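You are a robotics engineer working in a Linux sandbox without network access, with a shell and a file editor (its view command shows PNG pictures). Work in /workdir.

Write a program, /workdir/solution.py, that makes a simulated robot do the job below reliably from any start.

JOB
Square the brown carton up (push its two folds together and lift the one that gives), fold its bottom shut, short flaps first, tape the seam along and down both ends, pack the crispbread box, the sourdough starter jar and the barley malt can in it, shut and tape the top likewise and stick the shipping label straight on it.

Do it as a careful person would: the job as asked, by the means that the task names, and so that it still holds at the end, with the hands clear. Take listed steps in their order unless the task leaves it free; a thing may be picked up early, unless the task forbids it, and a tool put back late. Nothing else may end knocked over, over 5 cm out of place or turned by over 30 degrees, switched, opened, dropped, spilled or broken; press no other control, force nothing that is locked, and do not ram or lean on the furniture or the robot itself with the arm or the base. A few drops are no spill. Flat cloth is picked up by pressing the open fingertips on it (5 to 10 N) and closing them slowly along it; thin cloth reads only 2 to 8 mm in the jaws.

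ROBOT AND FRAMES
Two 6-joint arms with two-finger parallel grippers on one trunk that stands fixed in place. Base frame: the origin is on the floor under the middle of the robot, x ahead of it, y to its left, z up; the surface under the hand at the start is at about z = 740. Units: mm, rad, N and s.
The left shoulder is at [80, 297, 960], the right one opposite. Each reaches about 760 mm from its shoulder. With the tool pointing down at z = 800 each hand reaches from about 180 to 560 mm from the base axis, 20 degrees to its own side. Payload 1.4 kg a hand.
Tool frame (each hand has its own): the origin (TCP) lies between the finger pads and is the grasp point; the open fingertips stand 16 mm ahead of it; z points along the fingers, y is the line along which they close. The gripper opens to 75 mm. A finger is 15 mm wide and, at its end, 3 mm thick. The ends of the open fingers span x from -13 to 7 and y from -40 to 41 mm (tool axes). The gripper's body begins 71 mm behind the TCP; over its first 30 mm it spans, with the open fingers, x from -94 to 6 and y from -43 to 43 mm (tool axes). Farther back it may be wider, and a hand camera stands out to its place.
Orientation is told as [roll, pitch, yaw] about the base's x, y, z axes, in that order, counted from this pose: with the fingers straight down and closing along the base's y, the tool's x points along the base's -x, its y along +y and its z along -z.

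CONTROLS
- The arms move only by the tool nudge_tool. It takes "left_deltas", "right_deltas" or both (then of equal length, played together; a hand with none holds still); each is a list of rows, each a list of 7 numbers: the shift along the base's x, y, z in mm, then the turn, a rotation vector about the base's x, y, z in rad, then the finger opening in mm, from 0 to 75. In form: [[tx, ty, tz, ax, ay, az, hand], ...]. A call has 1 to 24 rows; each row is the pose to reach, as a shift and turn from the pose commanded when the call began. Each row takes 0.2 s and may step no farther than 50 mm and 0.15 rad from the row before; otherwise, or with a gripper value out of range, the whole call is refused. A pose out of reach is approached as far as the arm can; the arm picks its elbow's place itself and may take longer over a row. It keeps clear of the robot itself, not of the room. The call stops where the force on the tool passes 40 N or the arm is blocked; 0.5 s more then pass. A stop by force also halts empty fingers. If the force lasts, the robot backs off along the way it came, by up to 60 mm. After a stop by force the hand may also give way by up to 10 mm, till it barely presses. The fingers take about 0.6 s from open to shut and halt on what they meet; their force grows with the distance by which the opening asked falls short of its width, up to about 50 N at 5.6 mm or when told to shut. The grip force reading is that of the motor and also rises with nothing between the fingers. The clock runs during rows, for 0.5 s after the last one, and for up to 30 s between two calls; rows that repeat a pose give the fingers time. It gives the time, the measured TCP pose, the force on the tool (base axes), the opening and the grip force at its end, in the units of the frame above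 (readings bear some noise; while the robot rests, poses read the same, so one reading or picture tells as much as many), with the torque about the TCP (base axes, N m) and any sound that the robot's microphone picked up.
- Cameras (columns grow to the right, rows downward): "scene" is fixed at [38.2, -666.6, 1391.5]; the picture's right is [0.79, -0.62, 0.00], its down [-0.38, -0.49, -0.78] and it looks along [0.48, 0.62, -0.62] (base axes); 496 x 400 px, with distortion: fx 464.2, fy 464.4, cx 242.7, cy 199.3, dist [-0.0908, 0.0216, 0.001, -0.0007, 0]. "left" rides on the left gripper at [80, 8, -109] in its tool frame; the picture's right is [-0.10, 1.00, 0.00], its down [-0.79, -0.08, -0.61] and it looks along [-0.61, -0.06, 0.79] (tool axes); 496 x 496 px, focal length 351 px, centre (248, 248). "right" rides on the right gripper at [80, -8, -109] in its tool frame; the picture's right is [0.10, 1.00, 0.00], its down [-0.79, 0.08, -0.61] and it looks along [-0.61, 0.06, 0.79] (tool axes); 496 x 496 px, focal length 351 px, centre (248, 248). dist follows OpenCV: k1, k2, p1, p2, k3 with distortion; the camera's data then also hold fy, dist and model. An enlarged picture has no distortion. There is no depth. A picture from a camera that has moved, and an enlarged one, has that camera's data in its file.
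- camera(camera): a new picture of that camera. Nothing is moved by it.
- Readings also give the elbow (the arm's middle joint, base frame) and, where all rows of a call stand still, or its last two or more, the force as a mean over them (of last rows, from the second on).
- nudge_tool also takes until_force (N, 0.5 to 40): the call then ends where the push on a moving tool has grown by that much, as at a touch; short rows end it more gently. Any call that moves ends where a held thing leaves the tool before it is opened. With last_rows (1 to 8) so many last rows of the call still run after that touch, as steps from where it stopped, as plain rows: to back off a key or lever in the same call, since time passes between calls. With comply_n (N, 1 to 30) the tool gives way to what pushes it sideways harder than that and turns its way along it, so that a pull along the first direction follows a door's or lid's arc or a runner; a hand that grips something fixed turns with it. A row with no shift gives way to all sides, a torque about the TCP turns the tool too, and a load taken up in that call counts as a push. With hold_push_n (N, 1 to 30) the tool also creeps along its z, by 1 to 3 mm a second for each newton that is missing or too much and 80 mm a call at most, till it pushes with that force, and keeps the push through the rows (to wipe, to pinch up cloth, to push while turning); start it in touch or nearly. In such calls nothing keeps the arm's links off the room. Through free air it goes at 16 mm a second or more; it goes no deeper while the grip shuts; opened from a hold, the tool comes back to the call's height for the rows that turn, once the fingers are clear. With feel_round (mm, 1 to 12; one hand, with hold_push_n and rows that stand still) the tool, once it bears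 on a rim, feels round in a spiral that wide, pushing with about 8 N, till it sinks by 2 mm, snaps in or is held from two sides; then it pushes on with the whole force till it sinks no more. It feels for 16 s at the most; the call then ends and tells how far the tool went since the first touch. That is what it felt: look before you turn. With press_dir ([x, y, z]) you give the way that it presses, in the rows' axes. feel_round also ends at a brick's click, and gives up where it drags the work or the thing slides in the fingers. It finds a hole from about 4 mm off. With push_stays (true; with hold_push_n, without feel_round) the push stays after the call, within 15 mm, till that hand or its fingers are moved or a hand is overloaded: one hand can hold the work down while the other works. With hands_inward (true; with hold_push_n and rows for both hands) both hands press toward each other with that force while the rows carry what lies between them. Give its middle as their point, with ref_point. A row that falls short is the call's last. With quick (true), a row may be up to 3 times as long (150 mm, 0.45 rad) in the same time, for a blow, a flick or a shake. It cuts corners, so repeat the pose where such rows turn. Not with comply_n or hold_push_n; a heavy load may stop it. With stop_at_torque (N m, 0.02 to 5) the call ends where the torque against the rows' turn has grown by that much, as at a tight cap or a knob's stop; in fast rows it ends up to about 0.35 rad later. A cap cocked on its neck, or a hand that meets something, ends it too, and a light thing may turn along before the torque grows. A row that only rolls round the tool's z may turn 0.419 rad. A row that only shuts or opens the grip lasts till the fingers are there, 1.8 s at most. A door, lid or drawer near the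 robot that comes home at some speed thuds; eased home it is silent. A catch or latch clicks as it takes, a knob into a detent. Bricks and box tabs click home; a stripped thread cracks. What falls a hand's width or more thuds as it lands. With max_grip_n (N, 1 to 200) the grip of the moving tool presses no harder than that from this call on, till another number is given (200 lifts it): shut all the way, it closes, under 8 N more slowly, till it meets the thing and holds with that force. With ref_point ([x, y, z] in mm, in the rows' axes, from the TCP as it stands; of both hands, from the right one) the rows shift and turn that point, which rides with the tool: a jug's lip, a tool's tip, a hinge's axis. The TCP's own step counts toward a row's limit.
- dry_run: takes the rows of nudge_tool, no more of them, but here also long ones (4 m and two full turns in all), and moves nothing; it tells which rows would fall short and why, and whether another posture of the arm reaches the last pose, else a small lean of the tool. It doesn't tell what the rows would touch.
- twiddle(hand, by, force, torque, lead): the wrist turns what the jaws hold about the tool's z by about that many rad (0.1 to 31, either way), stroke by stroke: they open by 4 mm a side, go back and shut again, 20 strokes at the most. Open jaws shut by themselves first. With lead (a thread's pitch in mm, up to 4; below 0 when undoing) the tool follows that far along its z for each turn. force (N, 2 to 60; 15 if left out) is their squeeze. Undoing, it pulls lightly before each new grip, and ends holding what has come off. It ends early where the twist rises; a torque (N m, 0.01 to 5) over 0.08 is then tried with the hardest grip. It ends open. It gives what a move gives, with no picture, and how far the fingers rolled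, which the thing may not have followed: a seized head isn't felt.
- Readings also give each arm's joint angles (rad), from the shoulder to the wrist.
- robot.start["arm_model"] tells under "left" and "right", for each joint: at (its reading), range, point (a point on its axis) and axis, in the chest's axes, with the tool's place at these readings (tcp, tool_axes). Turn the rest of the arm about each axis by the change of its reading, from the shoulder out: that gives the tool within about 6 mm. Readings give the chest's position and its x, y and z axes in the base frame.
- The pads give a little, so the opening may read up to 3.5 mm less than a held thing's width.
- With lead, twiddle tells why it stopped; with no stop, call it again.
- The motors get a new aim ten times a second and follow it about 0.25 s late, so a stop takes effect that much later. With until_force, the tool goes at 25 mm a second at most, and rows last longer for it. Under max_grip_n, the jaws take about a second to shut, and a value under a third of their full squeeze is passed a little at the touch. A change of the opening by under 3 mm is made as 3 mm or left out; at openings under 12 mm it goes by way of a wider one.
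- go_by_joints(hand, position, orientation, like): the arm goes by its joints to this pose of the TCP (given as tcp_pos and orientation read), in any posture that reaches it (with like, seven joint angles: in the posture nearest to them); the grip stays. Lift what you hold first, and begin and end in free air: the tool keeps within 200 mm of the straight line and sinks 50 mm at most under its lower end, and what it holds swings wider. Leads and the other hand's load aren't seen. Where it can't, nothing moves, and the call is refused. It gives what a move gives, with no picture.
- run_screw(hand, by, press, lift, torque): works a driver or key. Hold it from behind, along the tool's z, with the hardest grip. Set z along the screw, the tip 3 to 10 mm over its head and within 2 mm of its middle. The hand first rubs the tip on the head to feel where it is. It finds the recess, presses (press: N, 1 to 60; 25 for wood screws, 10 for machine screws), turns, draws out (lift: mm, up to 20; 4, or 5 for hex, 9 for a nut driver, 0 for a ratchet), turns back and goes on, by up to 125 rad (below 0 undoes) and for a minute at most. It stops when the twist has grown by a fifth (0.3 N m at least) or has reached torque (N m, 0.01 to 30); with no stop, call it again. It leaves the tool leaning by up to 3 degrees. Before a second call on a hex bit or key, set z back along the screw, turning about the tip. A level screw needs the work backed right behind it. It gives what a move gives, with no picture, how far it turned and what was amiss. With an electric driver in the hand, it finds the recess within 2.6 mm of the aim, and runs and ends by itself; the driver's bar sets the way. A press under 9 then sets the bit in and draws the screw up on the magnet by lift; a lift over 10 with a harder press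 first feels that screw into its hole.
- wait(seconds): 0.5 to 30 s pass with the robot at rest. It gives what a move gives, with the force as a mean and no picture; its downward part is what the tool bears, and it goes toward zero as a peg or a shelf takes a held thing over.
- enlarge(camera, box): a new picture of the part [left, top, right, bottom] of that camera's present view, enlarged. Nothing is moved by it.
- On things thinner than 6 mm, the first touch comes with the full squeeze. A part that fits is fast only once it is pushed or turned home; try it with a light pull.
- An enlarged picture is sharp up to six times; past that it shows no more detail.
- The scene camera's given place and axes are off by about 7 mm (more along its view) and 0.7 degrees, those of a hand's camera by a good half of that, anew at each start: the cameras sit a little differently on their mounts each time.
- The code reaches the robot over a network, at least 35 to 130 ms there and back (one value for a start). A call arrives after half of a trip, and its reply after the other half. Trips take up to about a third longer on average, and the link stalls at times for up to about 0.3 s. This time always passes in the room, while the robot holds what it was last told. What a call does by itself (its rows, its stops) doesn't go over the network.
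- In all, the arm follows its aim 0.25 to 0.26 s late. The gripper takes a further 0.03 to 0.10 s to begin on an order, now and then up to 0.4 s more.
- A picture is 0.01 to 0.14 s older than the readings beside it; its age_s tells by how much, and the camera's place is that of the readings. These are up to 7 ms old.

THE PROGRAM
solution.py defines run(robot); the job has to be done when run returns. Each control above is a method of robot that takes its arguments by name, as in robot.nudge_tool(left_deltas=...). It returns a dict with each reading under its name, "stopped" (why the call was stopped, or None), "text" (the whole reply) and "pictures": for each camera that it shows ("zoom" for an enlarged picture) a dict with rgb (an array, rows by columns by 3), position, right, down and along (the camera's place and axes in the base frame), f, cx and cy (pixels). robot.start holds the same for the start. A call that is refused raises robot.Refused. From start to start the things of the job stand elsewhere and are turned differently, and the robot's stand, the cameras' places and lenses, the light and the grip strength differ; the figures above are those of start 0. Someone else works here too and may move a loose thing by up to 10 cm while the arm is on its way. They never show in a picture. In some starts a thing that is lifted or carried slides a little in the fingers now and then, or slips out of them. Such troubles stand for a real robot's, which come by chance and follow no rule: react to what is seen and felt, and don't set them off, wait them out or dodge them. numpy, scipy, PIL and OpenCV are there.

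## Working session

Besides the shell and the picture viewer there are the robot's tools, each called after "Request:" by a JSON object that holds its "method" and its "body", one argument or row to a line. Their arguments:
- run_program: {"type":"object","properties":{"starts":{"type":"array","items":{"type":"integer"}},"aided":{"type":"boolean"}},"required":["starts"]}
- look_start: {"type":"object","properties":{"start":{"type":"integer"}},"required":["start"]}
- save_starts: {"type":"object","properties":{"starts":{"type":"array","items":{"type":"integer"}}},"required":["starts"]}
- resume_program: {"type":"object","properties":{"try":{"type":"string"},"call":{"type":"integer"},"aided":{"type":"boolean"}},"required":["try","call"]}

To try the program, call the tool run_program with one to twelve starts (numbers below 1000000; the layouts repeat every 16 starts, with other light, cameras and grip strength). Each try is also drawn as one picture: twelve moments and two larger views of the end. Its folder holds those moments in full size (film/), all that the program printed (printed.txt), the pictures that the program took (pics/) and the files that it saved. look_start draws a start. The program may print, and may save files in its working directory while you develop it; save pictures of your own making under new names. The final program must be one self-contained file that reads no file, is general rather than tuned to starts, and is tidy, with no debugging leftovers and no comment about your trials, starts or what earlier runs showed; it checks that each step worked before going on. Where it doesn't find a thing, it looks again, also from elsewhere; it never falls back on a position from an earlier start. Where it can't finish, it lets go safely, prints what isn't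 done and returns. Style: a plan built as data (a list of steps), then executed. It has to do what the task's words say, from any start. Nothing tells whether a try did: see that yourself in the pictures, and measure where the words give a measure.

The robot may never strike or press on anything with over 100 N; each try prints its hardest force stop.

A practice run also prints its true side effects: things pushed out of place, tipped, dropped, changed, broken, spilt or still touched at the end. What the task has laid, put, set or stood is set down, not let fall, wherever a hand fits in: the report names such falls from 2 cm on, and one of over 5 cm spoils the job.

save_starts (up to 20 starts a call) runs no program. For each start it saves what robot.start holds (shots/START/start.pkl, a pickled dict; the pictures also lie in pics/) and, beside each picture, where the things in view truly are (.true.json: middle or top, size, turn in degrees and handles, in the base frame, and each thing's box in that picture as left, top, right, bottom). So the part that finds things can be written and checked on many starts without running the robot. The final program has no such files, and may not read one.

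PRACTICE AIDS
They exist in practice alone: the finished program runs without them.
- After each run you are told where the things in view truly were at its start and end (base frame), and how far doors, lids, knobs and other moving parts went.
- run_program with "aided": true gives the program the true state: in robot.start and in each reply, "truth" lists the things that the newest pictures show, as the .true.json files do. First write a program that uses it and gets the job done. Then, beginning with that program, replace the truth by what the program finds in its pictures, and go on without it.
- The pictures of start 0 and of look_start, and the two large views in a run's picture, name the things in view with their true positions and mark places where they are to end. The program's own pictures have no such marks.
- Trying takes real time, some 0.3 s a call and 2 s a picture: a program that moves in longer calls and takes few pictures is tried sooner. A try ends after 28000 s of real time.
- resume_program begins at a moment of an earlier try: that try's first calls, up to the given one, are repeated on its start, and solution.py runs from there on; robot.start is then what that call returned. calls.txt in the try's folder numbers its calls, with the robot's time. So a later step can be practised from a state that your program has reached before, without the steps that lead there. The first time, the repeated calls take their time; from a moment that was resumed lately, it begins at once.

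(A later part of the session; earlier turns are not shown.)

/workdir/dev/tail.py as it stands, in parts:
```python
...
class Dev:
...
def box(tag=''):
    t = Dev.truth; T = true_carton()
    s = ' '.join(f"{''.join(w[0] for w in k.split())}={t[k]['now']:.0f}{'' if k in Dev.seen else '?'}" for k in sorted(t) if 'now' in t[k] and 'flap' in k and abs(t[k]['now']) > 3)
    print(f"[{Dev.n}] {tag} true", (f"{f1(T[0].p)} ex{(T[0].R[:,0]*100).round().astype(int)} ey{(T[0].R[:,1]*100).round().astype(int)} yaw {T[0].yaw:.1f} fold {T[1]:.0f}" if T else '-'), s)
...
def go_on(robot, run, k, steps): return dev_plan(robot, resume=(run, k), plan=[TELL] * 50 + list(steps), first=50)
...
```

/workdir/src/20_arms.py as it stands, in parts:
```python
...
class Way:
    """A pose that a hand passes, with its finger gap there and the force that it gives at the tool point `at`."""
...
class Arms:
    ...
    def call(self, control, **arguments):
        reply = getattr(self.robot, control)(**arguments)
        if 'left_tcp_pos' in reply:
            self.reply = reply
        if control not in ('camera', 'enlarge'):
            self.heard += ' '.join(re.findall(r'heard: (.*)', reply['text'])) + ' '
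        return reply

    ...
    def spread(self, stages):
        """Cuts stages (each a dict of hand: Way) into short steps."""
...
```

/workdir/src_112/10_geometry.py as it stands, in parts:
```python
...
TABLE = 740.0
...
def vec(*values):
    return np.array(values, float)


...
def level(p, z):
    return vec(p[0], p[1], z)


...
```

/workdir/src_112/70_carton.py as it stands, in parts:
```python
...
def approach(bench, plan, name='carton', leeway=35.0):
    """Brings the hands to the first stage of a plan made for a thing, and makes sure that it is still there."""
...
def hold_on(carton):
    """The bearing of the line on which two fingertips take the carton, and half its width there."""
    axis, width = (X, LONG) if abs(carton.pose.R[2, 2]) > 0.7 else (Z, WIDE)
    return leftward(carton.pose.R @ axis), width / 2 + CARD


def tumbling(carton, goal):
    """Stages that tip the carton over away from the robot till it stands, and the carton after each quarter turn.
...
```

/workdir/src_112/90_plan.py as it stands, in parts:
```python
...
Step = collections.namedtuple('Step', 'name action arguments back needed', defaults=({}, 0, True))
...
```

```bash
cd /workdir; sed -n '/== step 3 /,$p' runs/112_start113/log.txt | cut -c1-230 | head -90
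```

```text
== step 3 after call 62 clock 110.7 real 237 square the carton up
[63]  l tip=[377.5 88.0 910.2] e=[0.2 0.1 0.4] eR=[0.1 -0.6 -0.2] F=[0.2 0.8 -2.7] gap=0.0
[63]  r tip=[408.5 -80.3 911.5] e=[-1.2 -0.2 1.6] eR=[0.1 -0.1 0.3] F=[1.9 0.0 -2.4] gap=39.6
[67] see carton [423.2 11.0 746.1] yaw -92.4 fold 2 flaps [[0, 0, 0, 0], [0, 0, 0, 0]] | err [0.2 -1.9 -0.5] 0.1deg fold 2  m=0.92 moved 1
[68]  l tip=[430.3 203.3 747.2] e=[-1.1 -0.4 0.1] eR=[-0.4 0.3 0.5] F=[0.4 1.3 2.0] gap=0.0
[68]  r tip=[414.2 -166.9 758.2] e=[-0.2 -0.4 -1.2] eR=[0.1 0.2 -0.4] F=[0.2 -0.6 2.7] gap=39.6
[69]  l tip=[428.8 195.0 741.5] e=[-2.2 -1.8 -0.5] eR=[-0.3 0.3 -0.1] F=[2.2 8.1 5.2] gap=0.0
[69]  r tip=[413.0 -156.0 757.9] e=[-1.7 0.5 -1.5] eR=[-0.1 0.1 0.0] F=[-2.9 -6.6 2.3] gap=40.0
[71]  l tip=[428.8 193.3 740.6] e=[-2.2 -3.5 -1.3] eR=[0.2 0.3 -0.3] F=[1.9 21.1 4.0] gap=0.0
[71]  r tip=[412.7 -154.6 757.3] e=[-2.0 2.0 -2.0] eR=[-0.5 0.2 0.2] F=[-4.2 -21.4 2.1] gap=41.1
[72]  l tip=[428.5 193.6 740.8] e=[-2.5 -3.2 -1.2] eR=[-0.0 0.4 -0.2] F=[-0.3 17.8 3.5] gap=0.0
[72]  r tip=[416.0 -139.3 823.0] e=[0.6 5.7 15.3] eR=[1.7 -0.7 0.4] F=[-3.3 -18.3 3.8] gap=40.7
[78]  l tip=[438.7 288.0 917.3] e=[3.5 1.2 7.2] eR=[0.1 -1.2 -0.2] F=[0.5 -0.2 -1.7] gap=0.0
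[78]  r tip=[424.6 -4.8 959.6] e=[3.2 2.0 4.1] eR=[0.5 -1.6 0.2] F=[-1.0 0.0 -3.1] gap=39.6
[82] see carton [423.7 98.7 818.2] yaw -94.5 fold 85 flaps [[0, 0, 0, 0], [0, 0, 0, 0]] | err [-0.9 -1.3 -0.4] 0.1deg fold 85  m=0.85 moved 16
== step 4 after call 82 clock 160.3 real 314 stand the carton bottom up
[83] l [367.7 154.2 982.1] Fy -0.8 r [380.8 -25.0 966.3] Fy 2.8 | on [-49.5 -61.0 163.5] [128.1 -33.7 147.7] fold 85 ex[  -8 -100    0] ey[100  -8   0]
[83]  l tip=[367.7 154.2 982.1] e=[-0.7 0.2 -0.0] eR=[0.4 -0.4 -0.3] F=[2.7 -0.8 2.4] gap=0.0
[83]  r tip=[380.8 -25.0 966.3] e=[2.0 0.1 2.4] eR=[0.1 -0.6 0.1] F=[3.9 2.8 2.2] gap=0.0
[84] l [402.4 247.8 834.6] Fy 1.4 r [379.8 -45.3 834.4] Fy 0.0 | on [-145.5 -33.9 16.0] [148.5 -33.1 15.8] fold 85 ex[  -8 -100    0] ey[100  -8   0]
[87] see carton [424.0 98.8 818.2] yaw -94.1 fold 84 flaps [[0, 0, 0, 0], [0, 0, 0, 0]] | err [-0.6 -1.2 -0.4] 0.5deg fold 85  m=0.91 moved 0
[88] l [400.5 200.2 939.8] Fy 1.3 r [389.7 -0.8 942.7] Fy -3.1 | on [-67.8 -39.2 67.5] [123.4 -32.2 5.0] fold 57 ex[  3 -95  32] ey[ 93  -9 -35]
[89] l [451.8 114.0 949.5] Fy 2.0 r [448.6 -86.7 945.1] Fy -1.9 | on [-65.1 -42.6 65.9] [129.2 -55.0 16.9] fold 54 ex[ 17 -97  15] ey[ 84   6 -54]
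[90] l [460.0 129.8 906.7] Fy -0.5 r [459.4 -128.3 905.8] Fy 0.5 | on [-100.7 -17.1 92.6] [152.5 -66.8 91.6] fold 69 ex[ 19 -98   0] ey[98 19  0]
[91] l [461.4 146.5 908.6] Fy -0.7 r [461.7 -147.1 911.0] Fy 0.3 | on [-116.9 -12.5 94.5] [171.4 -68.1 96.8] fold 69 ex[ 19 -98   0] ey[98 19  0]
[91]  l tip=[461.3 146.5 908.6] e=[-0.5 -3.1 1.9] eR=[-1.4 -0.2 -0.1] F=[-0.8 -0.7 -1.9] gap=0.0
[91]  r tip=[461.6 -147.1 910.9] e=[-0.3 2.4 4.2] eR=[1.6 -0.1 -0.0] F=[-1.7 0.3 -3.2] gap=0.0
[92] l [389.3 70.1 1031.7] Fy 3.5 r [386.1 -107.1 1023.8] Fy -0.3 | on [-55.6 -97.8 217.5] [117.7 -134.7 209.6] fold 69 ex[ 19 -98   0] ey[98 19  0]
[93] l [382.4 53.4 1029.0] Fy 1.8 r [391.4 -100.9 1011.3] Fy 0.3 | on [-40.6 -107.8 214.8] [112.7 -128.3 197.2] fold 69 ex[ 19 -98   0] ey[98 19  0]
[96] see carton [495.7 33.0 813.6] yaw -78.7 fold 69 flaps [[0, 0, 0, 0], [0, 0, 0, 0]] | err [-0.3 -1.1 -0.6] 0.3deg fold 69  m=0.87 moved 74
TROUBLE 4 Trouble('the carton has not gone over') tumble:1840 < traced:2761
[96]  true [495.9 34.1 814.1] ex[ 19 -98   0] ey[98 19  0] yaw -79.0 fold 69 
Could not stand the carton bottom up: the carton has not gone over.
== recover after call 96
[97]  l tip=[383.2 52.5 1028.6] e=[0.9 -1.0 -0.5] eR=[-0.1 -0.1 -0.1] F=[-3.6 3.3 -3.5] gap=74.8
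[98]  l tip=[377.4 57.3 1051.6] e=[2.0 -1.3 -1.0] eR=[-0.0 -0.3 -0.2] F=[-4.4 3.7 -5.0] gap=74.8
[99]  r tip=[391.1 -101.1 1009.6] e=[0.1 -0.1 -0.2] eR=[-0.1 0.0 -0.0] F=[1.1 0.8 1.5] gap=75.0
[100]  r tip=[375.9 -125.1 1097.5] e=[1.0 1.1 0.6] eR=[0.2 -0.7 0.1] F=[-6.3 -0.6 -5.7] gap=75.0
[104] see carton [495.3 33.1 813.7] yaw -78.8 fold 69 flaps [[0, 0, 0, 0], [0, 0, 0, 0]] | err [-0.6 -1.0 -0.5] 0.2deg fold 69  m=0.88 moved 0
   recovered; held {} packed set()
== step 3 after call 104 clock 209.0 real 395 square the carton up
[105]  l tip=[438.8 104.1 976.6] e=[0.1 -0.4 -0.7] eR=[0.1 0.5 -0.3] F=[0.4 -0.1 2.1] gap=0.0
[105]  r tip=[431.4 -66.4 957.1] e=[-0.3 0.4 -1.7] eR=[-0.2 0.4 -0.0] F=[0.7 -1.2 1.5] gap=40.0
TROUBLE 3 Trouble('the right hand cannot reach [514. -96. 954.]') stages:661 < go:1348 < approach:1669 < square_up:1765
[105]  true [495.9 34.1 814.1] ex[ 19 -98   0] ey[98 19  0] yaw -79.0 fold 69 
Could not square the carton up: the right hand cannot reach [514. -96. 954.].
== recover after call 105
[106]  l tip=[438.7 103.6 975.7] e=[0.0 -0.4 -0.8] eR=[-0.1 0.2 -0.5] F=[-5.3 1.8 -2.9] gap=0.0
[107]  l tip=[428.0 117.7 1030.7] e=[1.4 -2.4 -2.4] eR=[-0.0 -0.2 -0.5] F=[-3.7 0.4 -3.6] gap=0.0
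[108]  r tip=[431.8 -66.3 956.7] e=[0.4 0.1 -0.1] eR=[0.0 0.0 -0.3] F=[-0.7 -1.6 0.6] gap=40.0
[109]  r tip=[417.7 -90.6 1043.4] e=[2.1 0.9 -0.7] eR=[0.1 -0.4 0.3] F=[-1.9 0.6 -3.3] gap=40.0
[113] see carton [495.0 32.9 813.8] yaw -79.0 fold 70 flaps [[0, 0, 0, 0], [0, 0, 0, 0]] | err [-1.0 -1.3 -0.3] 0.0deg fold 69  m=0.87 moved 0
   recovered; held {} packed set()
== step 2 after call 113 clock 220.1 real 415 lay the carton ready
[114]  l tip=[436.1 106.3 974.2] e=[-1.9 1.8 -3.2] eR=[0.4 0.7 0.5] F=[-0.5 1.4 1.0] gap=75.0
[114]  r tip=[432.2 -67.2 958.2] e=[1.0 -0.2 -1.0] eR=[0.0 -0.0 -0.2] F=[5.3 1.0 2.3] gap=75.0
[117] see carton [494.9 32.9 813.8] yaw -79.0 fold 70 flaps [[0, 0, 0, 0], [0, 0, 0, 0]] | err [-1.0 -1.3 -0.3] 0.0deg fold 69  m=0.87 moved 0
   least room step 2 0.10 r J4
== step 3 after call 117 clock 222.2 real 422 square the carton up
[118]  l tip=[436.1 106.2 974.0] e=[-2.0 1.7 -3.4] eR=[0.3 0.6 0.6] F=[0.3 -0.2 1.4] gap=0.0
[118]  r tip=[432.4 -67.0 958.0] e=[1.1 -0.1 -1.2] eR=[0.0 -0.0 -0.2] F=[1.6 0.0 1.4] gap=40.0
TROUBLE 3 Trouble('the right hand cannot reach [513. -96. 954.]') stages:661 < go:1348 < approach:1669 < square_up:1765
[118]  true [495.9 34.1 814.1] ex[ 19 -98   0] ey[98 19  0] yaw -79.0 fold 69 
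Could not square the carton up: the right hand cannot reach [513. -96. 954.].
== recover after call 118
[119]  l tip=[435.3 106.2 971.9] e=[-0.8 -0.1 -2.1] eR=[0.1 0.2 0.0] F=[0.8 0.0 1.7] gap=0.0
[120]  l tip=[426.2 119.9 1030.7] e=[2.2 -1.8 0.0] eR=[-0.3 -0.9 -0.2] F=[-1.3 -0.8 -3.3] gap=0.0
[121]  r tip=[432.4 -66.5 956.6] e=[0.1 0.4 -1.3] eR=[0.0 0.0 0.0] F=[-0.7 -1.1 2.3] gap=40.0
[122]  r tip=[418.2 -91.8 1046.9] e=[2.0 0.2 1.9] eR=[0.3 -0.7 0.1] F=[-1.0 -0.1 -3.5] gap=40.0
[126] see carton [495.0 32.9 813.7] yaw -79.0 fold 69 flaps [[0, 0, 0, 0], [0, 0, 0, 0]] | err [-0.9 -1.3 -0.4] 0.1deg fold 69  m=0.87 moved 0
   recovered; held {} packed set()
== step 2 after call 126 clock 233.2 real 439 lay the carton ready
[127]  l tip=[437.4 104.6 973.3] e=[-0.7 0.1 -4.0] eR=[0.2 0.5 0.3] F=[-2.0 2.1 -0.5] gap=75.0
[127]  r tip=[430.5 -65.8 957.6] e=[-0.7 1.1 -1.4] eR=[-0.1 0.3 -0.3] F=[0.2 -0.9 1.2] gap=75.0
[130] see carton [494.9 32.9 813.7] yaw -79.0 fold 69 flaps [[0, 0, 0, 0], [0, 0, 0, 0]] | err [-1.0 -1.2 -0.4] 0.1deg fold 69  m=0.88 moved 0
== step 3 after call 130 clock 235.3 real 445 square the carton up
[131]  l tip=[437.4 104.4 973.3] e=[-0.7 -0.1 -4.1] eR=[0.2 0.5 0.3] F=[-4.1 2.0 -1.0] gap=0.0
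[131]  r tip=[430.4 -65.8 957.4] e=[-0.8 1.2 -1.6] eR=[-0.1 0.3 -0.4] F=[-0.7 -1.5 1.7] gap=40.0
TROUBLE 3 Trouble('the right hand cannot reach [514. -96. 954.]') stages:661 < go:1348 < approach:1669 < square_up:1765
[131]  true [495.9 34.1 814.1] ex[ 19 -98   0] ey[98 19  0] yaw -79.0 fold 69 
Could not square the carton up: the right hand cannot reach [514. -96. 954.].
== step 99 after call 131 clock 237.5 real 447 END FAILED
```

```bash
cd /workdir; cat src/70_carton.py
```

```text
# ---------------------------------------------------------------- squaring the carton up

HALF_OPEN = 15.0


def leaning(arms, hand, point, yaw, side, lean=8):
    """Tool axes that lean forward as far as it takes to reach a point with the fingertips."""
    while lean < 45 and arms.room(hand, placed(point, down(yaw, lean, side))) < 0.25:
        lean += 2
    return down(yaw, lean, side)


def lies_ready(carton, site):
    return abs(wrap(carton.pose.yaw + 90)) < 7 and norm((carton.pose.p - site)[:2]) < 18


def flat_shift(arms, carton, site):
    """Stages in which two fingertips take the flat carton by opposite edges toward the site, and its track."""
    askew = wrap(carton.pose.yaw + 90)
    if abs(askew) <= 45:
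        across, angle = -185 * X, -askew
    else:
        across = max((125.6 * Y, -125.6 * Y, 185 * X, -185 * X), key=lambda v: (carton.pose.R @ unit(v))[1])
        slant = wrap(bearing(carton.pose.R @ across) - 90)
        angle = float(np.clip(math.copysign(36, askew) - askew, -54 - slant, 54 - slant))
    toward_robot = np.cross(Z, unit(across)) * np.clip(carton.pose.p[0] - 440, 0, 38)
    there = Pose(level(site, carton.pose.p[2]), carton.pose.R)
    poses = [carton.pose, carton.pose.toward(there, 0.5), there] + [there.turned(Z, angle * k / 4) for k in range(1, 5)]

    def stage(pose, out, height, force, pace):
        ways = {}
        for hand, s in SIDE.items():
            inward = -s * pose.R @ unit(across)
            point = level(pose(s * across + toward_robot) - (2.5 + out) * inward, TABLE + 2 + height)
            R = leaning(arms, hand, point, 0.6 * wrap(bearing(pose.R @ across) - 90), -12 * s)
            at_low_fold = s * across[0] < 0 and not height
            ways[hand] = Way(placed(point, R), 0, force * inward - 1.3 * at_low_fold * Z, pace=pace)
        return ways

    return [stage(poses[0], 14, 50, 0, 30), stage(poses[0], 14, 12, 0, 15), stage(poses[0], 12, 0, 0, 5),
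            *[stage(pose, 0, 0, 5, 5 if pose is poses[0] else 9) for pose in poses],
            stage(poses[-1], 10, 2, 0, 5), stage(poses[-1], 16, 60, 0, 15)], [carton.moved(pose) for pose in poses]


def approach(bench, plan, name='carton', leeway=35.0):
    """Brings the hands to the first stage of a plan made for a thing, and makes sure that it is still there."""
    for _ in range(4):
        thing = bench.things[name]
        stages = plan(thing)
        if any(Router(bench.arms, []).clearance(hand, joints_for(hand, way.pose)[0], gap=way.gap) < -8
               for stage in stages for hand, way in stage.items()):
            raise Trouble(f'the {name} is too near the robot')
        bench.go(stages[0])
        cameras = [hand for hand in stages[0] if not bench.arms.load[hand].weight]
        shift, angle = bench.look(thing, cameras).pose.gap_to(thing.pose)
        if shift + 100 * angle > leeway:
            break
        if shift + 100 * angle < 12:
            return plan(bench.things[name])
    raise Trouble(f'the {name} does not stay put')


def lay_ready(bench):
    """Slides the flat carton to the site, with a fold toward each hand."""
    for _ in range(6):
        if bench.inspect().fold > HALF_OPEN or lies_ready(bench.carton, bench.flat_site):
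            return
        stages = approach(bench, lambda carton: flat_shift(bench.arms, carton, bench.flat_site)[0])
        bench.arms.run(*stages[:2])
        bench.arms.settle(*HANDS)
        bench.arms.run(*stages[2:])
        bench.put(flat_shift(bench.arms, bench.carton, bench.flat_site)[1][-1])
    raise Trouble('the flat carton does not come round')


HOOK_GAP = 40.0
LOWER_TIP, UPPER_TIP = TIP - HOOK_GAP / 2 * Y, TIP + HOOK_GAP / 2 * Y


def squaring(carton, height=9.5):
    """Stages: the left fingertips stop one fold, the right ones push the other at that height, lift it and bend it over."""
    along, middle = heading(carton.pose.yaw), level(carton.sheared(0).pose.p, TABLE)
    axes = {'left': down(carton.pose.yaw + 90, 8, -30), 'right': down(carton.pose.yaw + 90, 8, 30)}

    def stop(out, above, force=0.0, pace=5):
        push = force * along - (1.5 * Z if force else 0)
        return Way(placed(middle - (186 + out) * along + above * Z, axes['left']), 0, push, pace=pace)

    def prise(out, above, force=0.0, pace=4, rest=0):
        point = middle + (185 + out) * along + (height + above) * Z
        return Way(placed(point, axes['right'], LOWER_TIP), HOOK_GAP, -force * along, LOWER_TIP, pace, rest)

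    def bend(fold, push=0.0, seat=0.0, above=0.0, pace=6, rest=0):
        wall = cos(fold) * along + sin(fold) * Z
        point = middle + 38 * along + WIDE * wall + (CARD + 2 + above) * Z
        return Way(placed(point, axes['right'], LOWER_TIP), HOOK_GAP, -push * along - seat * wall, LOWER_TIP, pace, rest)

    stages = [{'left': stop(10, 50), 'right': prise(16, 40)}, {'left': stop(8, 14, pace=15), 'right': prise(14, 10, pace=15)},
              {'left': stop(7, 7), 'right': prise(10, 0, rest=1)}, {'left': stop(2, 2), 'right': prise(3, 0)},
              {'left': stop(0, 2, 6), 'right': prise(0, 0, 6, rest=2)},
              {'left': stop(0, 2, 22), 'right': prise(0, 0, 22, rest=1)},
              {'left': stop(0, 2, 22), 'right': prise(-4, 25, 22, 3)},
              {'left': stop(0, 2, 18), 'right': prise(-11, 48, 18, 4, rest=1)}]
    if carton.fold > HALF_OPEN:
        stages = [{'left': stop(10, 50), 'right': bend(carton.fold, above=45)},
                  {'left': stop(7, 7), 'right': bend(carton.fold, above=10)}, {'left': stop(2, 2), 'right': bend(carton.fold)}]
    stages += [{'left': stop(0, 2, push + seat * cos(fold)), 'right': bend(fold, push, seat)} for fold, push, seat in
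               ((35, 6, 7), (48, 5, 6), (60, 4.5, 6), (75, 4, 6), (90, 4, 6), (102, 4, 7)) if fold > carton.fold]
    stages += [{'left': stop(25, 20, pace=10)}, {'left': stop(70, 90, pace=30)}, {'left': stop(90, 170, pace=30)}]
    stages += [{'right': bend(fold, 5.5, 7, rest=3 * (fold > 145))} for fold in (114, 126, 137, 147)]
    stages += [{'right': bend(fold, 0.5, 3, pace=5)} for fold in (136, 125, 113, 102, 92)]
    stages += [{'right': bend(91, above=above, pace=pace)} for above, pace in ((10, 4), (50, 20))]
    return stages


def prise_open(bench):
    """Pushes the folds together till the right one comes up, and gives the stages that follow."""
    arms, height = bench.arms, 9.5

    def span():
        return norm(arms.tip('left') - arms.pose('right')(LOWER_TIP))

    for _ in range(5):
        stages = approach(bench, lambda carton: squaring(carton, height))
        arms.run(*stages[1:3])
        arms.settle('right')
        arms.run(*stages[3:5])
        if span() < 362:
            height -= 2
        else:
            arms.run(stages[5])
            pushed = span()
            arms.run(*stages[6:8])
            if span() < pushed - 2:
                return stages[8:]
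            height += 1.5
        arms.run(*stages[4:2:-1], stages[1])
    raise Trouble('the carton does not open')


def is_square(carton):
    return abs(carton.fold - 90) < 15


def square_up(bench):
    if bench.carton.standing:
        return
    if not is_square(bench.carton):
        bench.arms.run(*(approach(bench, squaring)[1:] if bench.carton.fold > HALF_OPEN else prise_open(bench)))
        bench.inspect(bench.carton.sheared(88).doubting(fold=15))
    if not is_square(bench.carton):
        raise Trouble('the carton is not square')


# ---------------------------------------------------------------- turning it over and round

SEAM = 32.0
# A lying carton has no folded flaps to brace it: a harder squeeze (N) would shear it.
GENTLE = 5.0


def squeezing(half, point, line, lean, squeeze=0.0, weight=0.0, out=0.0, pace=12, rest=0, roll=0):
    """The stage that has closed fingertips on two walls, `half` to either side of a point on the bearing `line`.

    Rolled fingertips touch with one corner each, so that the carton swings freely between them.
    """
    local, reach = TIP + roll / 2 * X, (half + out) * heading(line)
    return {hand: Way(placed(point + s * reach, down(line - 90, lean, -35 * s) @ turn(Z, -roll * s), local),
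                      0, -s * squeeze * heading(line) - weight * Z, local, pace, rest) for hand, s in SIDE.items()}


def leftward(direction):
    """The bearing of a line, taken toward the robot's left."""
    return 90 + wrap(bearing(direction) - 90, 180)


def hold_on(carton):
    """The bearing of the line on which two fingertips take the carton, and half its width there."""
    axis, width = (X, LONG) if abs(carton.pose.R[2, 2]) > 0.7 else (Z, WIDE)
    return leftward(carton.pose.R @ axis), width / 2 + CARD


def tumbling(carton, goal):
    """Stages that tip the carton over away from the robot till it stands, and the carton after each quarter turn.

    Closed fingertips press two walls near the end that is to come up, and the carton swings between them.
    """
    squeeze = 8.5 if carton.standing else GENTLE
    (across, half), quarters = hold_on(carton), 1 + carton.standing
    stage, depth = functools.partial(squeezing, half), (LONG + WIDE) / 2 + 2 * CARD - half
    turned = [carton.posed(Pose(goal, carton.pose.turned(heading(across), 90 * k).turned(Z, 90 - across).R))
              for k in range(quarters, 0, -1)]
    offset = math.copysign(45 if carton.standing else 36, turned[0].pose.R[2, 1]) * Y
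    start, end = carton.pose(offset), turned[0].pose(offset)
    high = TABLE + math.hypot(depth, end[2] - TABLE) + 22
    hold = dict(roll=0 if carton.standing else 14)
    stages = [stage(start + 15 * Z, across, 42, out=32, **hold), stage(start, across, 42, out=12, **hold),
              stage(start, across, 42, squeeze, pace=4, rest=2, **hold)]
    if carton.standing:
        stages += [stage(level(start, high), across, 42, squeeze, pace=8), stage(level(end, high), 90, 42, squeeze, pace=8),
                   stage(level(end, high), 90, 6, squeeze)]
    else:
        stages += [stage(start + 50 * Z, across, 30, squeeze, pace=8, **hold),
                   stage(level(start, high), across, 8, squeeze, pace=8, rest=4, roll=14)]
    stage = functools.partial(stage, line=90, lean=6, roll=14)
    return stages + [stage(level(end, high), squeeze=squeeze, pace=6, rest=8), stage(end + 6 * Z, squeeze=squeeze, pace=5),
                     stage(end, squeeze=squeeze, weight=1.5, pace=3, rest=1), stage(end, out=8, pace=4),
                     stage(end + 5 * Z, out=35)], turned


def tumble(bench, end_up):
    """Tips the carton over in the air and sets it down with that end up."""
    def is_over():
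        return bench.carton.standing and bench.carton.upper_end == end_up

    if not is_over():
        bring_round(bench)
        goal = level(vec(max(455.0, bench.edge + (110 if hold_on(bench.carton)[1] > 100 else 135)), 0), TABLE)
        stages = approach(bench, lambda carton: tumbling(carton, goal)[0])
        landed, *bench.landings = *tumbling(bench.carton, goal)[1], bench.carton
        bench.arms.run(*stages[1:])
        bench.inspect(landed.doubting(fold=5))
    if not is_over():
        raise Trouble('the carton has not gone over')
    bench.landings = []


def sliding(carton, goal, lean):
    """Stages in which closed fingertips take the carton by two walls and slide it to the goal pose."""
    def stage(pose, squeeze=0.0, out=0.0, above=0.0, pace=9):
        line, half = hold_on(carton.moved(pose))
        return squeezing(half, pose.p + (15 * carton.standing + above) * Z, line, lean, squeeze, 0, out, pace)

    press = 6 if carton.standing else GENTLE
    return [stage(carton.pose, out=32, above=15), stage(carton.pose, out=12), stage(carton.pose, press, pace=4),
            *[stage(carton.pose.toward(goal, share), press) for share in (0.25, 0.5, 0.75, 1)],
            stage(goal, out=8, pace=4), stage(goal, out=35, above=5)]


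def swivelling(carton, goal, hand, wall, shift, yaw, lean):
    """Stages in which a hand takes a standing long flap by its edge and slides the carton to the goal pose."""
    hinge = carton.hinge(carton.upper_end, wall)
    grip = Pose(hinge((0, shift, FLAP - 12)), down(bearing(hinge.R[:, 1]) + yaw, lean))
    poses = [carton.pose.toward(goal, share) * carton.pose.inv() * grip for share in (0.25, 0.5, 0.75, 1)]
    ways = [Way(backed_off(grip), 50), Way(grip, 50, pace=12, rest=1), Way(grip, 0, rest=5)]
    ways += [Way(pose.shifted(2 * Z), 0, pace=12) for pose in poses]
    return [{hand: way} for way in ways + [Way(poses[-1], 0, rest=1), Way(poses[-1], 50, rest=4), Way(backed_off(poses[-1]), 50)]]


def site_for(bench, seam):
    """The carton's pose at the site; lying, it has an end toward the robot."""
    carton, seam = bench.carton, seam * bench.carton.standing
    R = turn(Z, wrap(seam + 90 - hold_on(carton)[0], 180)) @ carton.pose.R
    return Pose(level(bench.site + 40 * cos(seam) * Y, carton.pose.p[2]), R)


def at_site(bench, seam=SEAM):
    goal, exact = site_for(bench, seam), bench.carton.standing and seam == SEAM
    shift = (bench.carton.pose.p - goal.p) * (1, 1 if bench.carton.standing else 0.25, 0)
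    return norm(shift) < (25 if exact else 35) and bench.carton.pose.gap_to(goal)[1] < (0.11 if exact else 0.22)


def bring_round(bench, seam=SEAM):
    """Brings the carton to the site, with its long walls on the bearing `seam`, unless it is there."""
    for _ in range(4):
        if at_site(bench, seam):
            return
        carton, goal = bench.carton, site_for(bench, seam)
        can_pinch = carton.standing and carton.upper_flaps[LONG_WALLS].max() < 20
        if can_pinch and max(abs(hold_on(carton)[0] - 90), seam) > 50:
            hand, *hold = max(itertools.product(HANDS, LONG_WALLS, (-70, -35, 0, 35, 70), (0, 180), (15, 28, 42)), key=lambda choice: min(
                40.0, bench.ease(swivelling(carton, goal, *choice), ['carton'])) - 0.03 * abs(choice[2]))
            bench.go({OTHER[hand]: HOME[OTHER[hand]]})
            stages = approach(bench, lambda seen: swivelling(seen, goal, hand, *hold))
        else:
            lean = max((30, 20, 42, 10), key=lambda slant: min(25.0, bench.ease(sliding(carton, goal, slant), ['carton'])))
            stages = approach(bench, lambda seen: sliding(seen, goal, lean))
        bench.arms.run(*stages[1:])
        bench.inspect(bench.carton.moved(goal).doubting(fold=5))
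    raise Trouble('the carton does not come round')
```

```bash
cd /workdir; sed -n '/== step 4 /,/== step 5 /p' runs/112_start114/log.txt | grep -v " tip=" | cut -c1-170; for r in 112_start112 112_start115 112_start116; do echo $r;  sed -n '/== step 4 /,/== step 5 /p' runs/$r/log.txt | grep " on \[" | sed -n 2,6p | cut -c1-170; done
```

```text
== step 4 after call 99 clock 184.5 real 387 stand the carton bottom up
[100] l [402.9 100.9 982.0] Fy -2.0 r [399.1 -76.6 964.1] Fy 1.6 | on [-84.0 -60.1 163.7] [93.5 -63.9 145.8] fold 88 ex[   0 -100    0] ey[100   0   0]
[101] l [428.6 165.0 834.6] Fy -0.2 r [430.1 -130.3 834.5] Fy 0.0 | on [-148.1 -34.4 16.3] [147.1 -32.9 16.2] fold 88 ex[   0 -100    0] ey[100   0   0]
[104] see carton [462.4 17.2 818.5] yaw -89.6 fold 88 flaps [[0, 0, 0, 0], [0, 0, 0, 0]] | err [-0.6 0.3 0.1] 0.4deg fold 88  m=0.88 moved 0
[105] l [431.5 120.0 942.3] Fy 2.2 r [431.7 -83.4 942.7] Fy -1.3 | on [-73.9 -41.7 69.8] [119.7 -37.6 7.8] fold 61 ex[ 10 -95  29] ey[ 93  -2 -37]
[106] l [455.8 94.6 926.3] Fy 1.9 r [457.3 -100.5 922.0] Fy -0.9 | on [-64.7 -43.1 60.3] [123.0 -42.2 7.0] fold 53 ex[  9 -97  24] ey[ 95   1 -32]
[107] l [462.4 149.4 910.0] Fy -1.1 r [462.3 -147.8 911.3] Fy 1.8 | on [-123.1 -15.8 94.9] [173.6 -33.7 96.2] fold 72 ex[   6 -100    0] ey[100   6   0]
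[108] l [390.5 68.6 1031.3] Fy 3.0 r [386.4 -108.2 1022.8] Fy -2.2 | on [-46.8 -92.5 216.3] [129.5 -107.1 207.8] fold 72 ex[   6 -100    0] ey[100   6   0]
[109] l [382.4 52.1 1028.7] Fy 3.8 r [391.3 -101.7 1008.9] Fy -0.7 | on [-30.7 -101.5 213.6] [123.4 -101.9 193.8] fold 72 ex[   6 -100    0] ey[100   6   0]
[112] see carton [484.9 28.5 814.7] yaw -86.5 fold 72 flaps [[0, 0, 0, 0], [0, 0, 0, 0]] | err [-0.7 1.0 -0.4] 0.1deg fold 72  m=0.93 moved 66
TROUBLE 4 Trouble('the carton has not gone over') tumble:1840 < traced:2761
[112]  true [485.6 27.5 815.0] ex[   6 -100    0] ey[100   6   0] yaw -86.6 fold 72 
Could not stand the carton bottom up: the carton has not gone over.
== recover after call 112
[120] see carton [484.4 27.7 814.6] yaw -86.2 fold 72 flaps [[0, 0, 0, 0], [0, 0, 0, 0]] | err [-1.2 0.2 -0.4] 0.4deg fold 72  m=0.88 moved 1
   recovered; held {} packed set()
== step 3 after call 120 clock 228.4 real 459 square the carton up
[126] see carton [484.6 27.4 814.7] yaw -86.2 fold 72 flaps [[0, 0, 0, 0], [0, 0, 0, 0]] | err [-1.0 -0.1 -0.4] 0.4deg fold 72  m=0.97 moved 0
[135] see carton [478.8 36.3 818.5] yaw -86.5 fold 92 flaps [[0, 0, 0, 0], [0, 0, 0, 0]] | err [-1.4 -0.1 0.2] 0.0deg fold 92  m=0.91 moved 13
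   least room step 3 0.11 r J0
== step 4 after call 135 clock 265.0 real 525 stand the carton bottom up
[136] l [424.6 117.1 985.1] Fy -0.3 r [423.9 -55.6 963.9] Fy 2.4 | on [-83.9 -50.6 166.8] [88.5 -61.7 145.6] fold 92 ex[   6 -100    0] ey[100   6   0]
[137] l [437.8 182.4 834.5] Fy -0.2 r [453.6 -112.5 834.5] Fy -0.1 | on [-148.3 -33.5 16.2] [147.0 -35.4 16.2] fold 92 ex[   6 -100    0] ey[100   6   0]
[140] see carton [478.9 36.5 818.4] yaw -86.8 fold 92 flaps [[0, 0, 0, 0], [0, 0, 0, 0]] | err [-1.3 0.2 0.2] 0.2deg fold 92  m=0.90 moved 0
[141] l [444.6 134.2 942.7] Fy 0.3 r [454.4 -62.5 943.3] Fy -1.3 | on [-67.4 -42.3 65.7] [119.5 -39.4 3.8] fold 55 ex[ 16 -94  30] ey[ 92   3 -39]
[142] l [455.8 95.0 931.4] Fy 1.7 r [457.8 -99.2 928.1] Fy -0.1 | on [-63.1 -50.6 62.0] [123.0 -45.7 6.7] fold 54 ex[  8 -96  26] ey[ 95  -1 -31]
[143] l [462.7 148.8 911.4] Fy -0.4 r [462.0 -147.5 909.0] Fy 0.2 | on [-115.9 -28.7 96.0] [180.4 -26.5 93.5] fold 73 ex[  -1 -100    0] ey[100  -1   0]
[144] l [385.6 104.6 1022.5] Fy 0.8 r [389.6 -72.7 1031.4] Fy -2.5 | on [-71.0 -105.4 207.1] [106.3 -99.6 216.0] fold 73 ex[  -1 -100    0] ey[100  -1   0]
[145] l [389.4 98.8 1009.3] Fy 0.6 r [381.9 -55.4 1029.3] Fy -3.9 | on [-65.2 -101.5 193.9] [89.1 -107.4 213.9] fold 73 ex[  -1 -100    0] ey[100  -1   0]
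[148] see carton [488.2 22.1 818.1] yaw -90.6 fold 84 flaps [[0, 0, 0, 0], [0, 0, 0, 0]] | err [-2.1 -10.4 2.6] 0.0deg fold 73  m=0.48 moved 62
TROUBLE 4 Trouble('the carton has not gone over') tumble:1840 < traced:2761
[148]  true [490.2 32.6 815.4] ex[  -1 -100    0] ey[100  -1   0] yaw -90.6 fold 73 
Could not stand the carton bottom up: the carton has not gone over.
== recover after call 148
[156] see carton [488.9 32.7 815.3] yaw -90.2 fold 73 flaps [[0, 0, 0, 0], [0, 0, 0, 0]] | err [-1.3 0.2 -0.1] 0.4deg fold 73  m=0.87 moved 11
   recovered; held {} packed set()
== step 3 after call 156 clock 307.4 real 590 square the carton up
[161] see carton [489.1 32.0 815.3] yaw -90.1 fold 73 flaps [[0, 0, 0, 0], [0, 0, 0, 0]] | err [-1.1 -0.6 -0.2] 0.5deg fold 73  m=0.97 moved 1
[170] see carton [484.4 38.2 818.4] yaw -90.8 fold 93 flaps [[0, 0, 0, 0], [0, 0, 0, 0]] | err [-1.6 0.6 0.1] 0.3deg fold 93  m=0.89 moved 14
   least room step 3 0.11 l J4
== step 4 after call 170 clock 341.2 real 642 stand the carton bottom up
[171] l [430.1 119.7 983.7] Fy -2.0 r [428.8 -52.5 964.8] Fy 1.1 | on [-80.9 -57.4 165.4] [91.3 -55.4 146.5] fold 93 ex[  -2 -100    0] ey[100  -2   0]
[172] l [454.2 187.0 835.1] Fy -0.4 r [449.1 -109.4 833.4] Fy 1.0 | on [-148.7 -34.8 16.8] [147.7 -33.9 15.1] fold 93 ex[  -2 -100    0] ey[100  -2   0]
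[175] see carton [484.4 38.0 818.4] yaw -90.9 fold 93 flaps [[0, 0, 0, 0], [0, 0, 0, 0]] | err [-1.5 0.4 0.1] 0.3deg fold 93  m=0.90 moved 0
[176] l [460.1 152.6 934.0] Fy 4.4 r [455.5 -74.5 934.7] Fy -5.2 | on [-112.8 -49.8 1.5] [114.2 -46.4 7.9] fold 92 ex[  -4 -100    3] ey[-37  -1 -93]
[177] l [460.8 112.6 919.6] Fy 5.9 r [459.4 -114.7 921.3] Fy -4.8 | on [-113.0 -45.4 1.7] [114.2 -42.5 9.5] fold 92 ex[  -4 -100    2] ey[  -5   -2 -100]
[178] l [463.2 151.6 910.5] Fy -0.1 r [461.8 -150.4 907.1] Fy 1.5 | on [-154.1 -44.5 1.7] [147.7 -41.1 12.5] fold 93 ex[  -4 -100    0] ey[   0    0 -100]
[179] l [385.5 105.1 1022.2] Fy 1.6 r [390.9 -70.6 1032.6] Fy -3.1 | on [-104.6 -156.2 -74.0] [70.7 -166.6 -61.5] fold 93 ex[  -4 -100    0] ey[   0    0 -100]
[180] l [390.0 98.8 1009.4] Fy 0.2 r [382.4 -55.1 1029.9] Fy -2.7 | on [-98.4 -143.4 -69.3] [55.7 -163.9 -70.7] fold 93 ex[  -4 -100    0] ey[   0    0 -100]
[183] see carton [454.4 -2.7 865.7] yaw -92.1 fold 93 flaps [[0, 0, 0, 0], [0, 0, 0, 0]] | err [-0.9 -0.3 -0.3] 0.1deg fold 93  m=0.71 moved 3
   least room step 4 0.11 l J4
== step 5 after call 183 clock 370.4 real 689 fold the short bottom flaps
112_start112
[104] l [430.0 214.5 835.8] Fy -0.3 r [428.9 -82.9 833.7] Fy 0.0 | on [-146.3 -32.0 17.5] [151.1 -33.1 15.4] fold 88 ex[   0 -100    0] ey[100   0   0]
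[108] l [433.8 180.7 933.1] Fy 4.4 r [437.0 -47.0 937.4] Fy -5.9 | on [-112.6 -46.2 9.4] [115.1 -42.1 11.7] fold 88 ex[   1 -100    4] ey[-29  -4 -96]
[109] l [459.1 113.4 938.2] Fy 6.0 r [462.2 -114.6 941.0] Fy -4.4 | on [-112.0 -41.8 9.0] [116.0 -37.6 12.0] fold 88 ex[   0 -100    3] ey[   3   -3 -100]
[110] l [462.3 152.6 906.1] Fy -0.9 r [463.4 -150.1 906.6] Fy 1.3 | on [-151.5 -40.1 9.8] [151.1 -40.6 17.0] fold 87 ex[  -2 -100    0] ey[   0    0 -100]
[111] l [388.4 70.1 1029.6] Fy 3.6 r [385.6 -107.9 1023.7] Fy -0.6 | on [-67.6 -163.6 -62.4] [110.5 -157.7 -61.6] fold 87 ex[  -2 -100    0] ey[   0    0 -100]
112_start115
[84] l [424.3 172.9 836.2] Fy 1.0 r [421.3 -121.4 835.9] Fy 0.3 | on [-147.6 -34.2 17.9] [146.8 -34.2 17.6] fold 88 ex[  -1 -100    0] ey[100  -1   0]
[88] l [430.4 139.7 935.0] Fy 3.8 r [427.7 -88.3 936.3] Fy -4.7 | on [-115.0 -45.8 9.9] [112.9 -41.7 12.5] fold 88 ex[  -2 -100    3] ey[-29  -2 -96]
[89] l [460.8 114.2 925.2] Fy 5.8 r [461.8 -112.6 927.1] Fy -4.7 | on [-114.7 -39.2 9.9] [112.0 -36.6 12.9] fold 88 ex[  -1 -100    2] ey[   7   -2 -100]
[90] l [462.5 151.4 908.1] Fy -0.2 r [461.0 -151.4 906.3] Fy 0.7 | on [-152.2 -42.1 11.5] [150.7 -40.3 13.1] fold 86 ex[  -1 -100    0] ey[   0    0 -100]
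[91] l [392.2 70.2 1032.0] Fy 3.3 r [387.7 -106.3 1022.9] Fy -0.7 | on [-70.3 -166.0 -58.0] [106.2 -156.9 -60.6] fold 86 ex[  -1 -100    0] ey[   0    0 -100]
112_start116
[98] l [422.2 183.2 834.0] Fy 0.0 r [422.6 -112.5 834.3] Fy 0.1 | on [-146.8 -28.8 15.7] [148.8 -34.4 16.0] fold 88 ex[   2 -100    0] ey[100   2   0]
[102] l [426.0 150.8 934.9] Fy 3.6 r [428.0 -78.3 935.6] Fy -4.8 | on [-113.4 -45.7 9.5] [115.7 -42.5 9.9] fold 88 ex[   1 -100    2] ey[-34  -2 -94]
[103] l [461.0 114.3 929.4] Fy 5.5 r [461.4 -114.3 931.9] Fy -5.2 | on [-112.7 -40.4 10.1] [115.9 -38.3 10.4] fold 88 ex[   0 -100    2] ey[   1   -2 -100]
[104] l [462.2 152.0 906.6] Fy -1.9 r [460.8 -151.4 906.2] Fy 1.1 | on [-150.4 -40.6 11.8] [152.9 -40.2 10.4] fold 86 ex[   0 -100    0] ey[   0    0 -100]
[105] l [391.5 70.2 1032.4] Fy 3.7 r [385.5 -105.4 1023.3] Fy -2.1 | on [-68.7 -166.4 -58.9] [106.9 -157.3 -64.9] fold 86 ex[   0 -100    0] ey[   0    0 -100]
```

```bash
cd /workdir; for d in runs/10[57]_start* runs/112_start*; do echo -n "$(basename $d) "; sed -n '/== step 4 /,/== step 5 /p' $d/log.txt | awk '/see carton/{s=1;next} s&&/ on \[/{print; s=0; n++; if(n==1) exit}' | cut -c1-170; done
```

```text
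105_start18 [106] l [435.0 128.5 933.3] Fy 5.4 r [439.3 -99.9 934.7] Fy -4.7 | on [-112.5 -46.2 7.0] [116.0 -46.8 6.3] fold 86 ex[   2 -100    0] ey[-37  -1 -93]
105_start19 [88] l [424.1 137.5 934.8] Fy 3.6 r [428.1 -89.7 936.6] Fy -4.0 | on [-114.3 -51.0 8.5] [112.9 -47.2 11.9] fold 88 ex[   1 -100    3] ey[-34  -3 -94]
105_start20 [102] l [425.0 149.9 933.6] Fy 3.2 r [429.3 -80.0 933.9] Fy -4.8 | on [-114.1 -45.0 8.0] [115.8 -46.7 9.7] fold 87 ex[   1 -100    0] ey[-33   0 -94]
105_start22 [106] l [426.6 100.6 933.6] Fy 4.9 r [431.2 -128.9 935.8] Fy -4.3 | on [-116.7 -45.6 8.7] [112.9 -44.6 9.5] fold 87 ex[   2 -100    1] ey[-33  -2 -94]
105_start31 [92] l [431.7 201.5 933.3] Fy 4.6 r [431.2 -27.2 935.4] Fy -6.6 | on [-111.0 -46.8 7.9] [117.7 -44.0 10.5] fold 84 ex[  -1 -100    2] ey[-34  -2 -94]
105_start42 [134] l [424.5 132.3 936.6] Fy 2.8 r [435.0 -94.4 937.3] Fy -3.3 | on [-113.3 -41.3 14.2] [113.6 -45.0 10.4] fold 86 ex[   6 -100   -2] ey[-29   0 -96]
105_start46 [118] l [407.3 144.3 933.5] Fy 3.8 r [421.3 -84.5 935.1] Fy -5.6 | on [-115.7 -48.7 4.9] [113.4 -45.6 10.4] fold 88 ex[   4 -100    3] ey[-33  -4 -94]
105_start59 [105] l [428.6 173.2 935.0] Fy 2.2 r [435.9 -52.5 936.5] Fy -4.9 | on [-110.9 -47.2 12.9] [114.8 -43.7 14.3] fold 88 ex[   3 -100    2] ey[-25  -3 -97]
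107_start101 [108] l [408.9 194.1 935.3] Fy 2.6 r [423.5 -33.3 936.6] Fy -6.0 | on [-114.5 -47.9 4.3] [113.3 -43.2 10.1] fold 88 ex[   5 -100    3] ey[-37  -5 -93]
107_start104 [122] l [410.3 211.6 932.7] Fy 2.3 r [427.5 -13.6 936.4] Fy -6.1 | on [-112.4 -43.6 6.9] [113.3 -40.4 14.1] fold 87 ex[   5 -100    4] ey[-26  -5 -96]
107_start105 [120] l [439.7 152.2 935.6] Fy 3.4 r [435.2 -76.8 934.0] Fy -6.7 | on [-113.9 -48.4 3.7] [115.0 -45.1 7.4] fold 88 ex[  -3 -100    1] ey[-41   0 -91]
107_start106 [137] l [427.9 132.9 936.2] Fy 3.5 r [434.5 -95.1 938.1] Fy -3.3 | on [-114.5 -43.8 12.9] [113.7 -45.2 12.1] fold 86 ex[   3 -100    0] ey[-27  -1 -96]
107_start108 [135] l [432.1 139.4 936.6] Fy 3.4 r [436.8 -86.2 935.2] Fy -4.6 | on [-114.0 -43.9 9.7] [111.7 -41.9 10.4] fold 88 ex[   2 -100    0] ey[-32  -1 -95]
107_start109 [122] l [449.1 188.7 823.1] Fy -0.6 r [450.1 -109.7 824.0] Fy 2.1 | on [-150.0 -1.4 4.8] [148.4 2.6 5.7] fold 88 ex[  -1 -100    0] ey[100  -1   0]
107_start110 [134] l [398.8 138.2 932.7] Fy 3.8 r [417.5 -91.0 934.5] Fy -5.7 | on [-115.4 -43.3 7.4] [114.5 -45.2 12.3] fold 88 ex[   6 -100    1] ey[-25  -2 -97]
107_start111 [90] l [425.8 163.2 934.8] Fy 2.9 r [431.1 -64.3 935.8] Fy -5.1 | on [-112.1 -46.7 10.0] [115.5 -45.0 6.9] fold 87 ex[   4 -100    1] ey[-34  -2 -94]
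107_start97 [90] l [426.8 233.9 934.3] Fy 3.9 r [417.5 6.5 935.7] Fy -5.6 | on [-109.9 -50.8 10.9] [117.6 -46.4 9.7] fold 84 ex[  -3 -100    2] ey[-36  -1 -93]
107_start98 [135] l [435.8 123.9 937.8] Fy 3.2 r [440.9 -94.6 938.4] Fy -2.1 | on [-101.3 -49.5 35.1] [114.9 -47.9 3.3] fold 69 ex[ 17 -99   1] ey[  -1   -1 -100]
112_start112 [108] l [433.8 180.7 933.1] Fy 4.4 r [437.0 -47.0 937.4] Fy -5.9 | on [-112.6 -46.2 9.4] [115.1 -42.1 11.7] fold 88 ex[   1 -100    4] ey[-29  -4 -96]
112_start113 [88] l [400.5 200.2 939.8] Fy 1.3 r [389.7 -0.8 942.7] Fy -3.1 | on [-67.8 -39.2 67.5] [123.4 -32.2 5.0] fold 57 ex[  3 -95  32] ey[ 93  -9 -35]
112_start114 [105] l [431.5 120.0 942.3] Fy 2.2 r [431.7 -83.4 942.7] Fy -1.3 | on [-73.9 -41.7 69.8] [119.7 -37.6 7.8] fold 61 ex[ 10 -95  29] ey[ 93  -2 -37]
112_start115 [88] l [430.4 139.7 935.0] Fy 3.8 r [427.7 -88.3 936.3] Fy -4.7 | on [-115.0 -45.8 9.9] [112.9 -41.7 12.5] fold 88 ex[  -2 -100    3] ey[-29  -2 -96]
112_start116 [102] l [426.0 150.8 934.9] Fy 3.6 r [428.0 -78.3 935.6] Fy -4.8 | on [-113.4 -45.7 9.5] [115.7 -42.5 9.9] fold 88 ex[   1 -100    2] ey[-34  -2 -94]
112_start117 [106] l [408.5 200.8 935.4] Fy 2.5 r [426.5 -27.5 936.3] Fy -4.9 | on [-115.1 -46.2 5.0] [113.8 -43.4 11.0] fold 87 ex[   6 -100    2] ey[-31  -4 -95]
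112_start118 [109] l [435.2 99.7 934.7] Fy 4.9 r [430.9 -128.9 937.6] Fy -3.2 | on [-115.9 -45.4 7.4] [112.7 -44.2 10.4] fold 88 ex[  -3 -100    2] ey[-36  -1 -93]
112_start119 [107] l [426.7 103.5 935.7] Fy 3.9 r [414.1 -124.9 934.2] Fy -4.3 | on [-115.1 -48.2 9.7] [113.6 -46.7 9.2] fold 87 ex[  -5 -100    0] ey[-37   2 -93]
112_start124 [134] l [431.5 138.1 935.6] Fy 4.3 r [434.8 -87.6 935.5] Fy -4.6 | on [-113.6 -44.3 11.0] [112.0 -43.1 10.0] fold 88 ex[   2 -100    0] ey[-32  -1 -95]
112_start125 [130] l [448.9 188.0 824.2] Fy -0.4 r [449.0 -108.9 824.6] Fy 1.6 | on [-147.7 -1.1 5.8] [149.2 -1.0 6.3] fold 88 ex[   0 -100    0] ey[100   0   0]
```

```bash
cd /workdir; cat > dev/exp.py <<'E'
TRIES = 1
def probe(bench):
    goal = level(vec(max(455.0, bench.edge + (110 if hold_on(bench.carton)[1] > 100 else 135)), 0), TABLE)
    stages = approach(bench, lambda carton: tumbling(carton, goal)[0])
    Dev.trace = True; a = bench.arms
    steps = a.spread(stages[1:5])
    print(len(steps))
    for i in range(0, len(steps), 2):
        a.run(*[{h: Way(w.pose, w.gap, w.force, w.at, pace=100) for h, w in s.items()} for s in steps[i:i + 2]])
        a.call('camera', camera='scene'); box()
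def run(robot):
    go_on(robot, '112_start114', 4, [Step('probe', probe)])
E
dev/build
```

```text
2768 lines
```

Request:
{"method": "resume_program", "body": {
  "try": "112_start114",
  "call": 99,
  "aided": true
}}

```text
start 114: the program ran to its end; ended at 209 s after 35 calls; force stops 0; side effects: pk carton right is still touched; pk carton left is still touched; pk carton left bottom is still touched; picture: runs/113_start114/film.png
truly, at the start (base frame, mm): crispbread box middle [320.0, 155.0, 773.0], turned -69.0 degrees; brown carton inside top [438.0, 64.0, 818.0], turned -100.0 degrees; sourdough starter jar middle [389.0, -239.0, 776.0], turned 128.0 degrees; barley malt can middle [314.0, -437.0, 775.0], turned -77.0 degrees; shipping label middle [560.0, 319.0, 815.0], turned -61.0 degrees; brown carton left bottom flap middle [404.0, 105.0, 748.0], turned to 0.0 degrees (shut 90.0, open 0.0); brown carton front bottom flap middle [395.0, 71.0, 742.0], turned to 0.0 degrees (shut 90.0, open 0.0); brown carton back bottom flap middle [370.0, -77.0, 751.0], turned to 0.0 degrees (shut 90.0, open 0.0); brown carton left wall middle [488.0, 91.0, 748.0], turned to 2.0 degrees (shut 90.0, open 0.0); brown carton back wall middle [457.0, -92.0, 751.0], turned to 178.0 degrees (shut 90.0, open 0.0); brown carton left top flap middle [572.0, 77.0, 748.0], turned to 0.0 degrees (shut 90.0, open 0.0); brown carton front top flap middle [570.0, 41.0, 742.0], turned to 0.0 degrees (shut 90.0, open 0.0); brown carton back top flap middle [545.0, -106.0, 751.0], turned to 0.0 degrees (shut 90.0, open 0.0); label feeder middle [582.0, 332.0, 777.0], turned -61.0 degrees
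truly, at the end (base frame, mm): brown carton middle [346.0, 30.0, 898.0], turned -89.0 degrees; crispbread box middle [321.0, 344.0, 773.0], turned 9.0 degrees; brown carton inside top [423.0, 33.0, 942.0], turned -89.0 degrees; sourdough starter jar middle [291.0, -335.0, 776.0], turned 128.0 degrees; barley malt can middle [314.0, -437.0, 775.0], turned -77.0 degrees; shipping label middle [560.0, 319.0, 815.0], turned -61.0 degrees; brown carton left bottom flap middle [420.0, 131.0, 981.0], turned to 0.0 degrees (shut 90.0, open 0.0); brown carton right bottom flap middle [425.0, -92.0, 984.0], turned to -0.0 degrees (shut 90.0, open 0.0); brown carton right wall middle [424.0, -93.0, 899.0], turned to 79.3 degrees (shut 90.0, open 0.0); brown carton left wall middle [420.0, 130.0, 896.0], turned to 79.3 degrees (shut 90.0, open 0.0); brown carton back bottom flap middle [498.0, 7.0, 986.0], turned to 0.0 degrees (shut 90.0, open 0.0); brown carton right top flap middle [424.0, -95.0, 814.0], turned to -0.0 degrees (shut 90.0, open 0.0); brown carton front bottom flap middle [347.0, 32.0, 987.0], turned to 0.0 degrees (shut 90.0, open 0.0); brown carton back wall middle [498.0, 6.0, 897.0], turned to 100.7 degrees (shut 90.0, open 0.0); brown carton left top flap middle [419.0, 128.0, 811.0], turned to 1.2 degrees (shut 90.0, open 0.0); brown carton back top flap middle [498.0, 5.0, 808.0], turned to 0.0 degrees (shut 90.0, open 0.0)
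truly, parts that move: brown carton left bottom flap turns from 90 (shut) to 0 (open) degrees: 0 at the start, 0 to 0 on the way, 0 at the end; brown carton front bottom flap turns from 90 (shut) to 0 (open) degrees: 0 at the start, 0 to 0 on the way, 0 at the end; brown carton back bottom flap turns from 90 (shut) to 0 (open) degrees: 0 at the start, 0 to 0 on the way, 0 at the end; brown carton left wall turns from 90 (shut) to 0 (open) degrees: 2 at the start, 2 to 135 on the way, 79.3 at the end; brown carton back wall turns from 90 (shut) to 0 (open) degrees: 178 at the start, 45 to 178 on the way, 100.7 at the end; brown carton left top flap turns from 90 (shut) to 0 (open) degrees: 0 at the start, 0 to 1.5 on the way, 1.2 at the end; brown carton front top flap turns from 90 (shut) to 0 (open) degrees: 0 at the start, 0 to 0.4 on the way, 0.4 at the end; brown carton back top flap turns from 90 (shut) to 0 (open) degrees: 0 at the start, 0 to 0 on the way, 0 at the end
```

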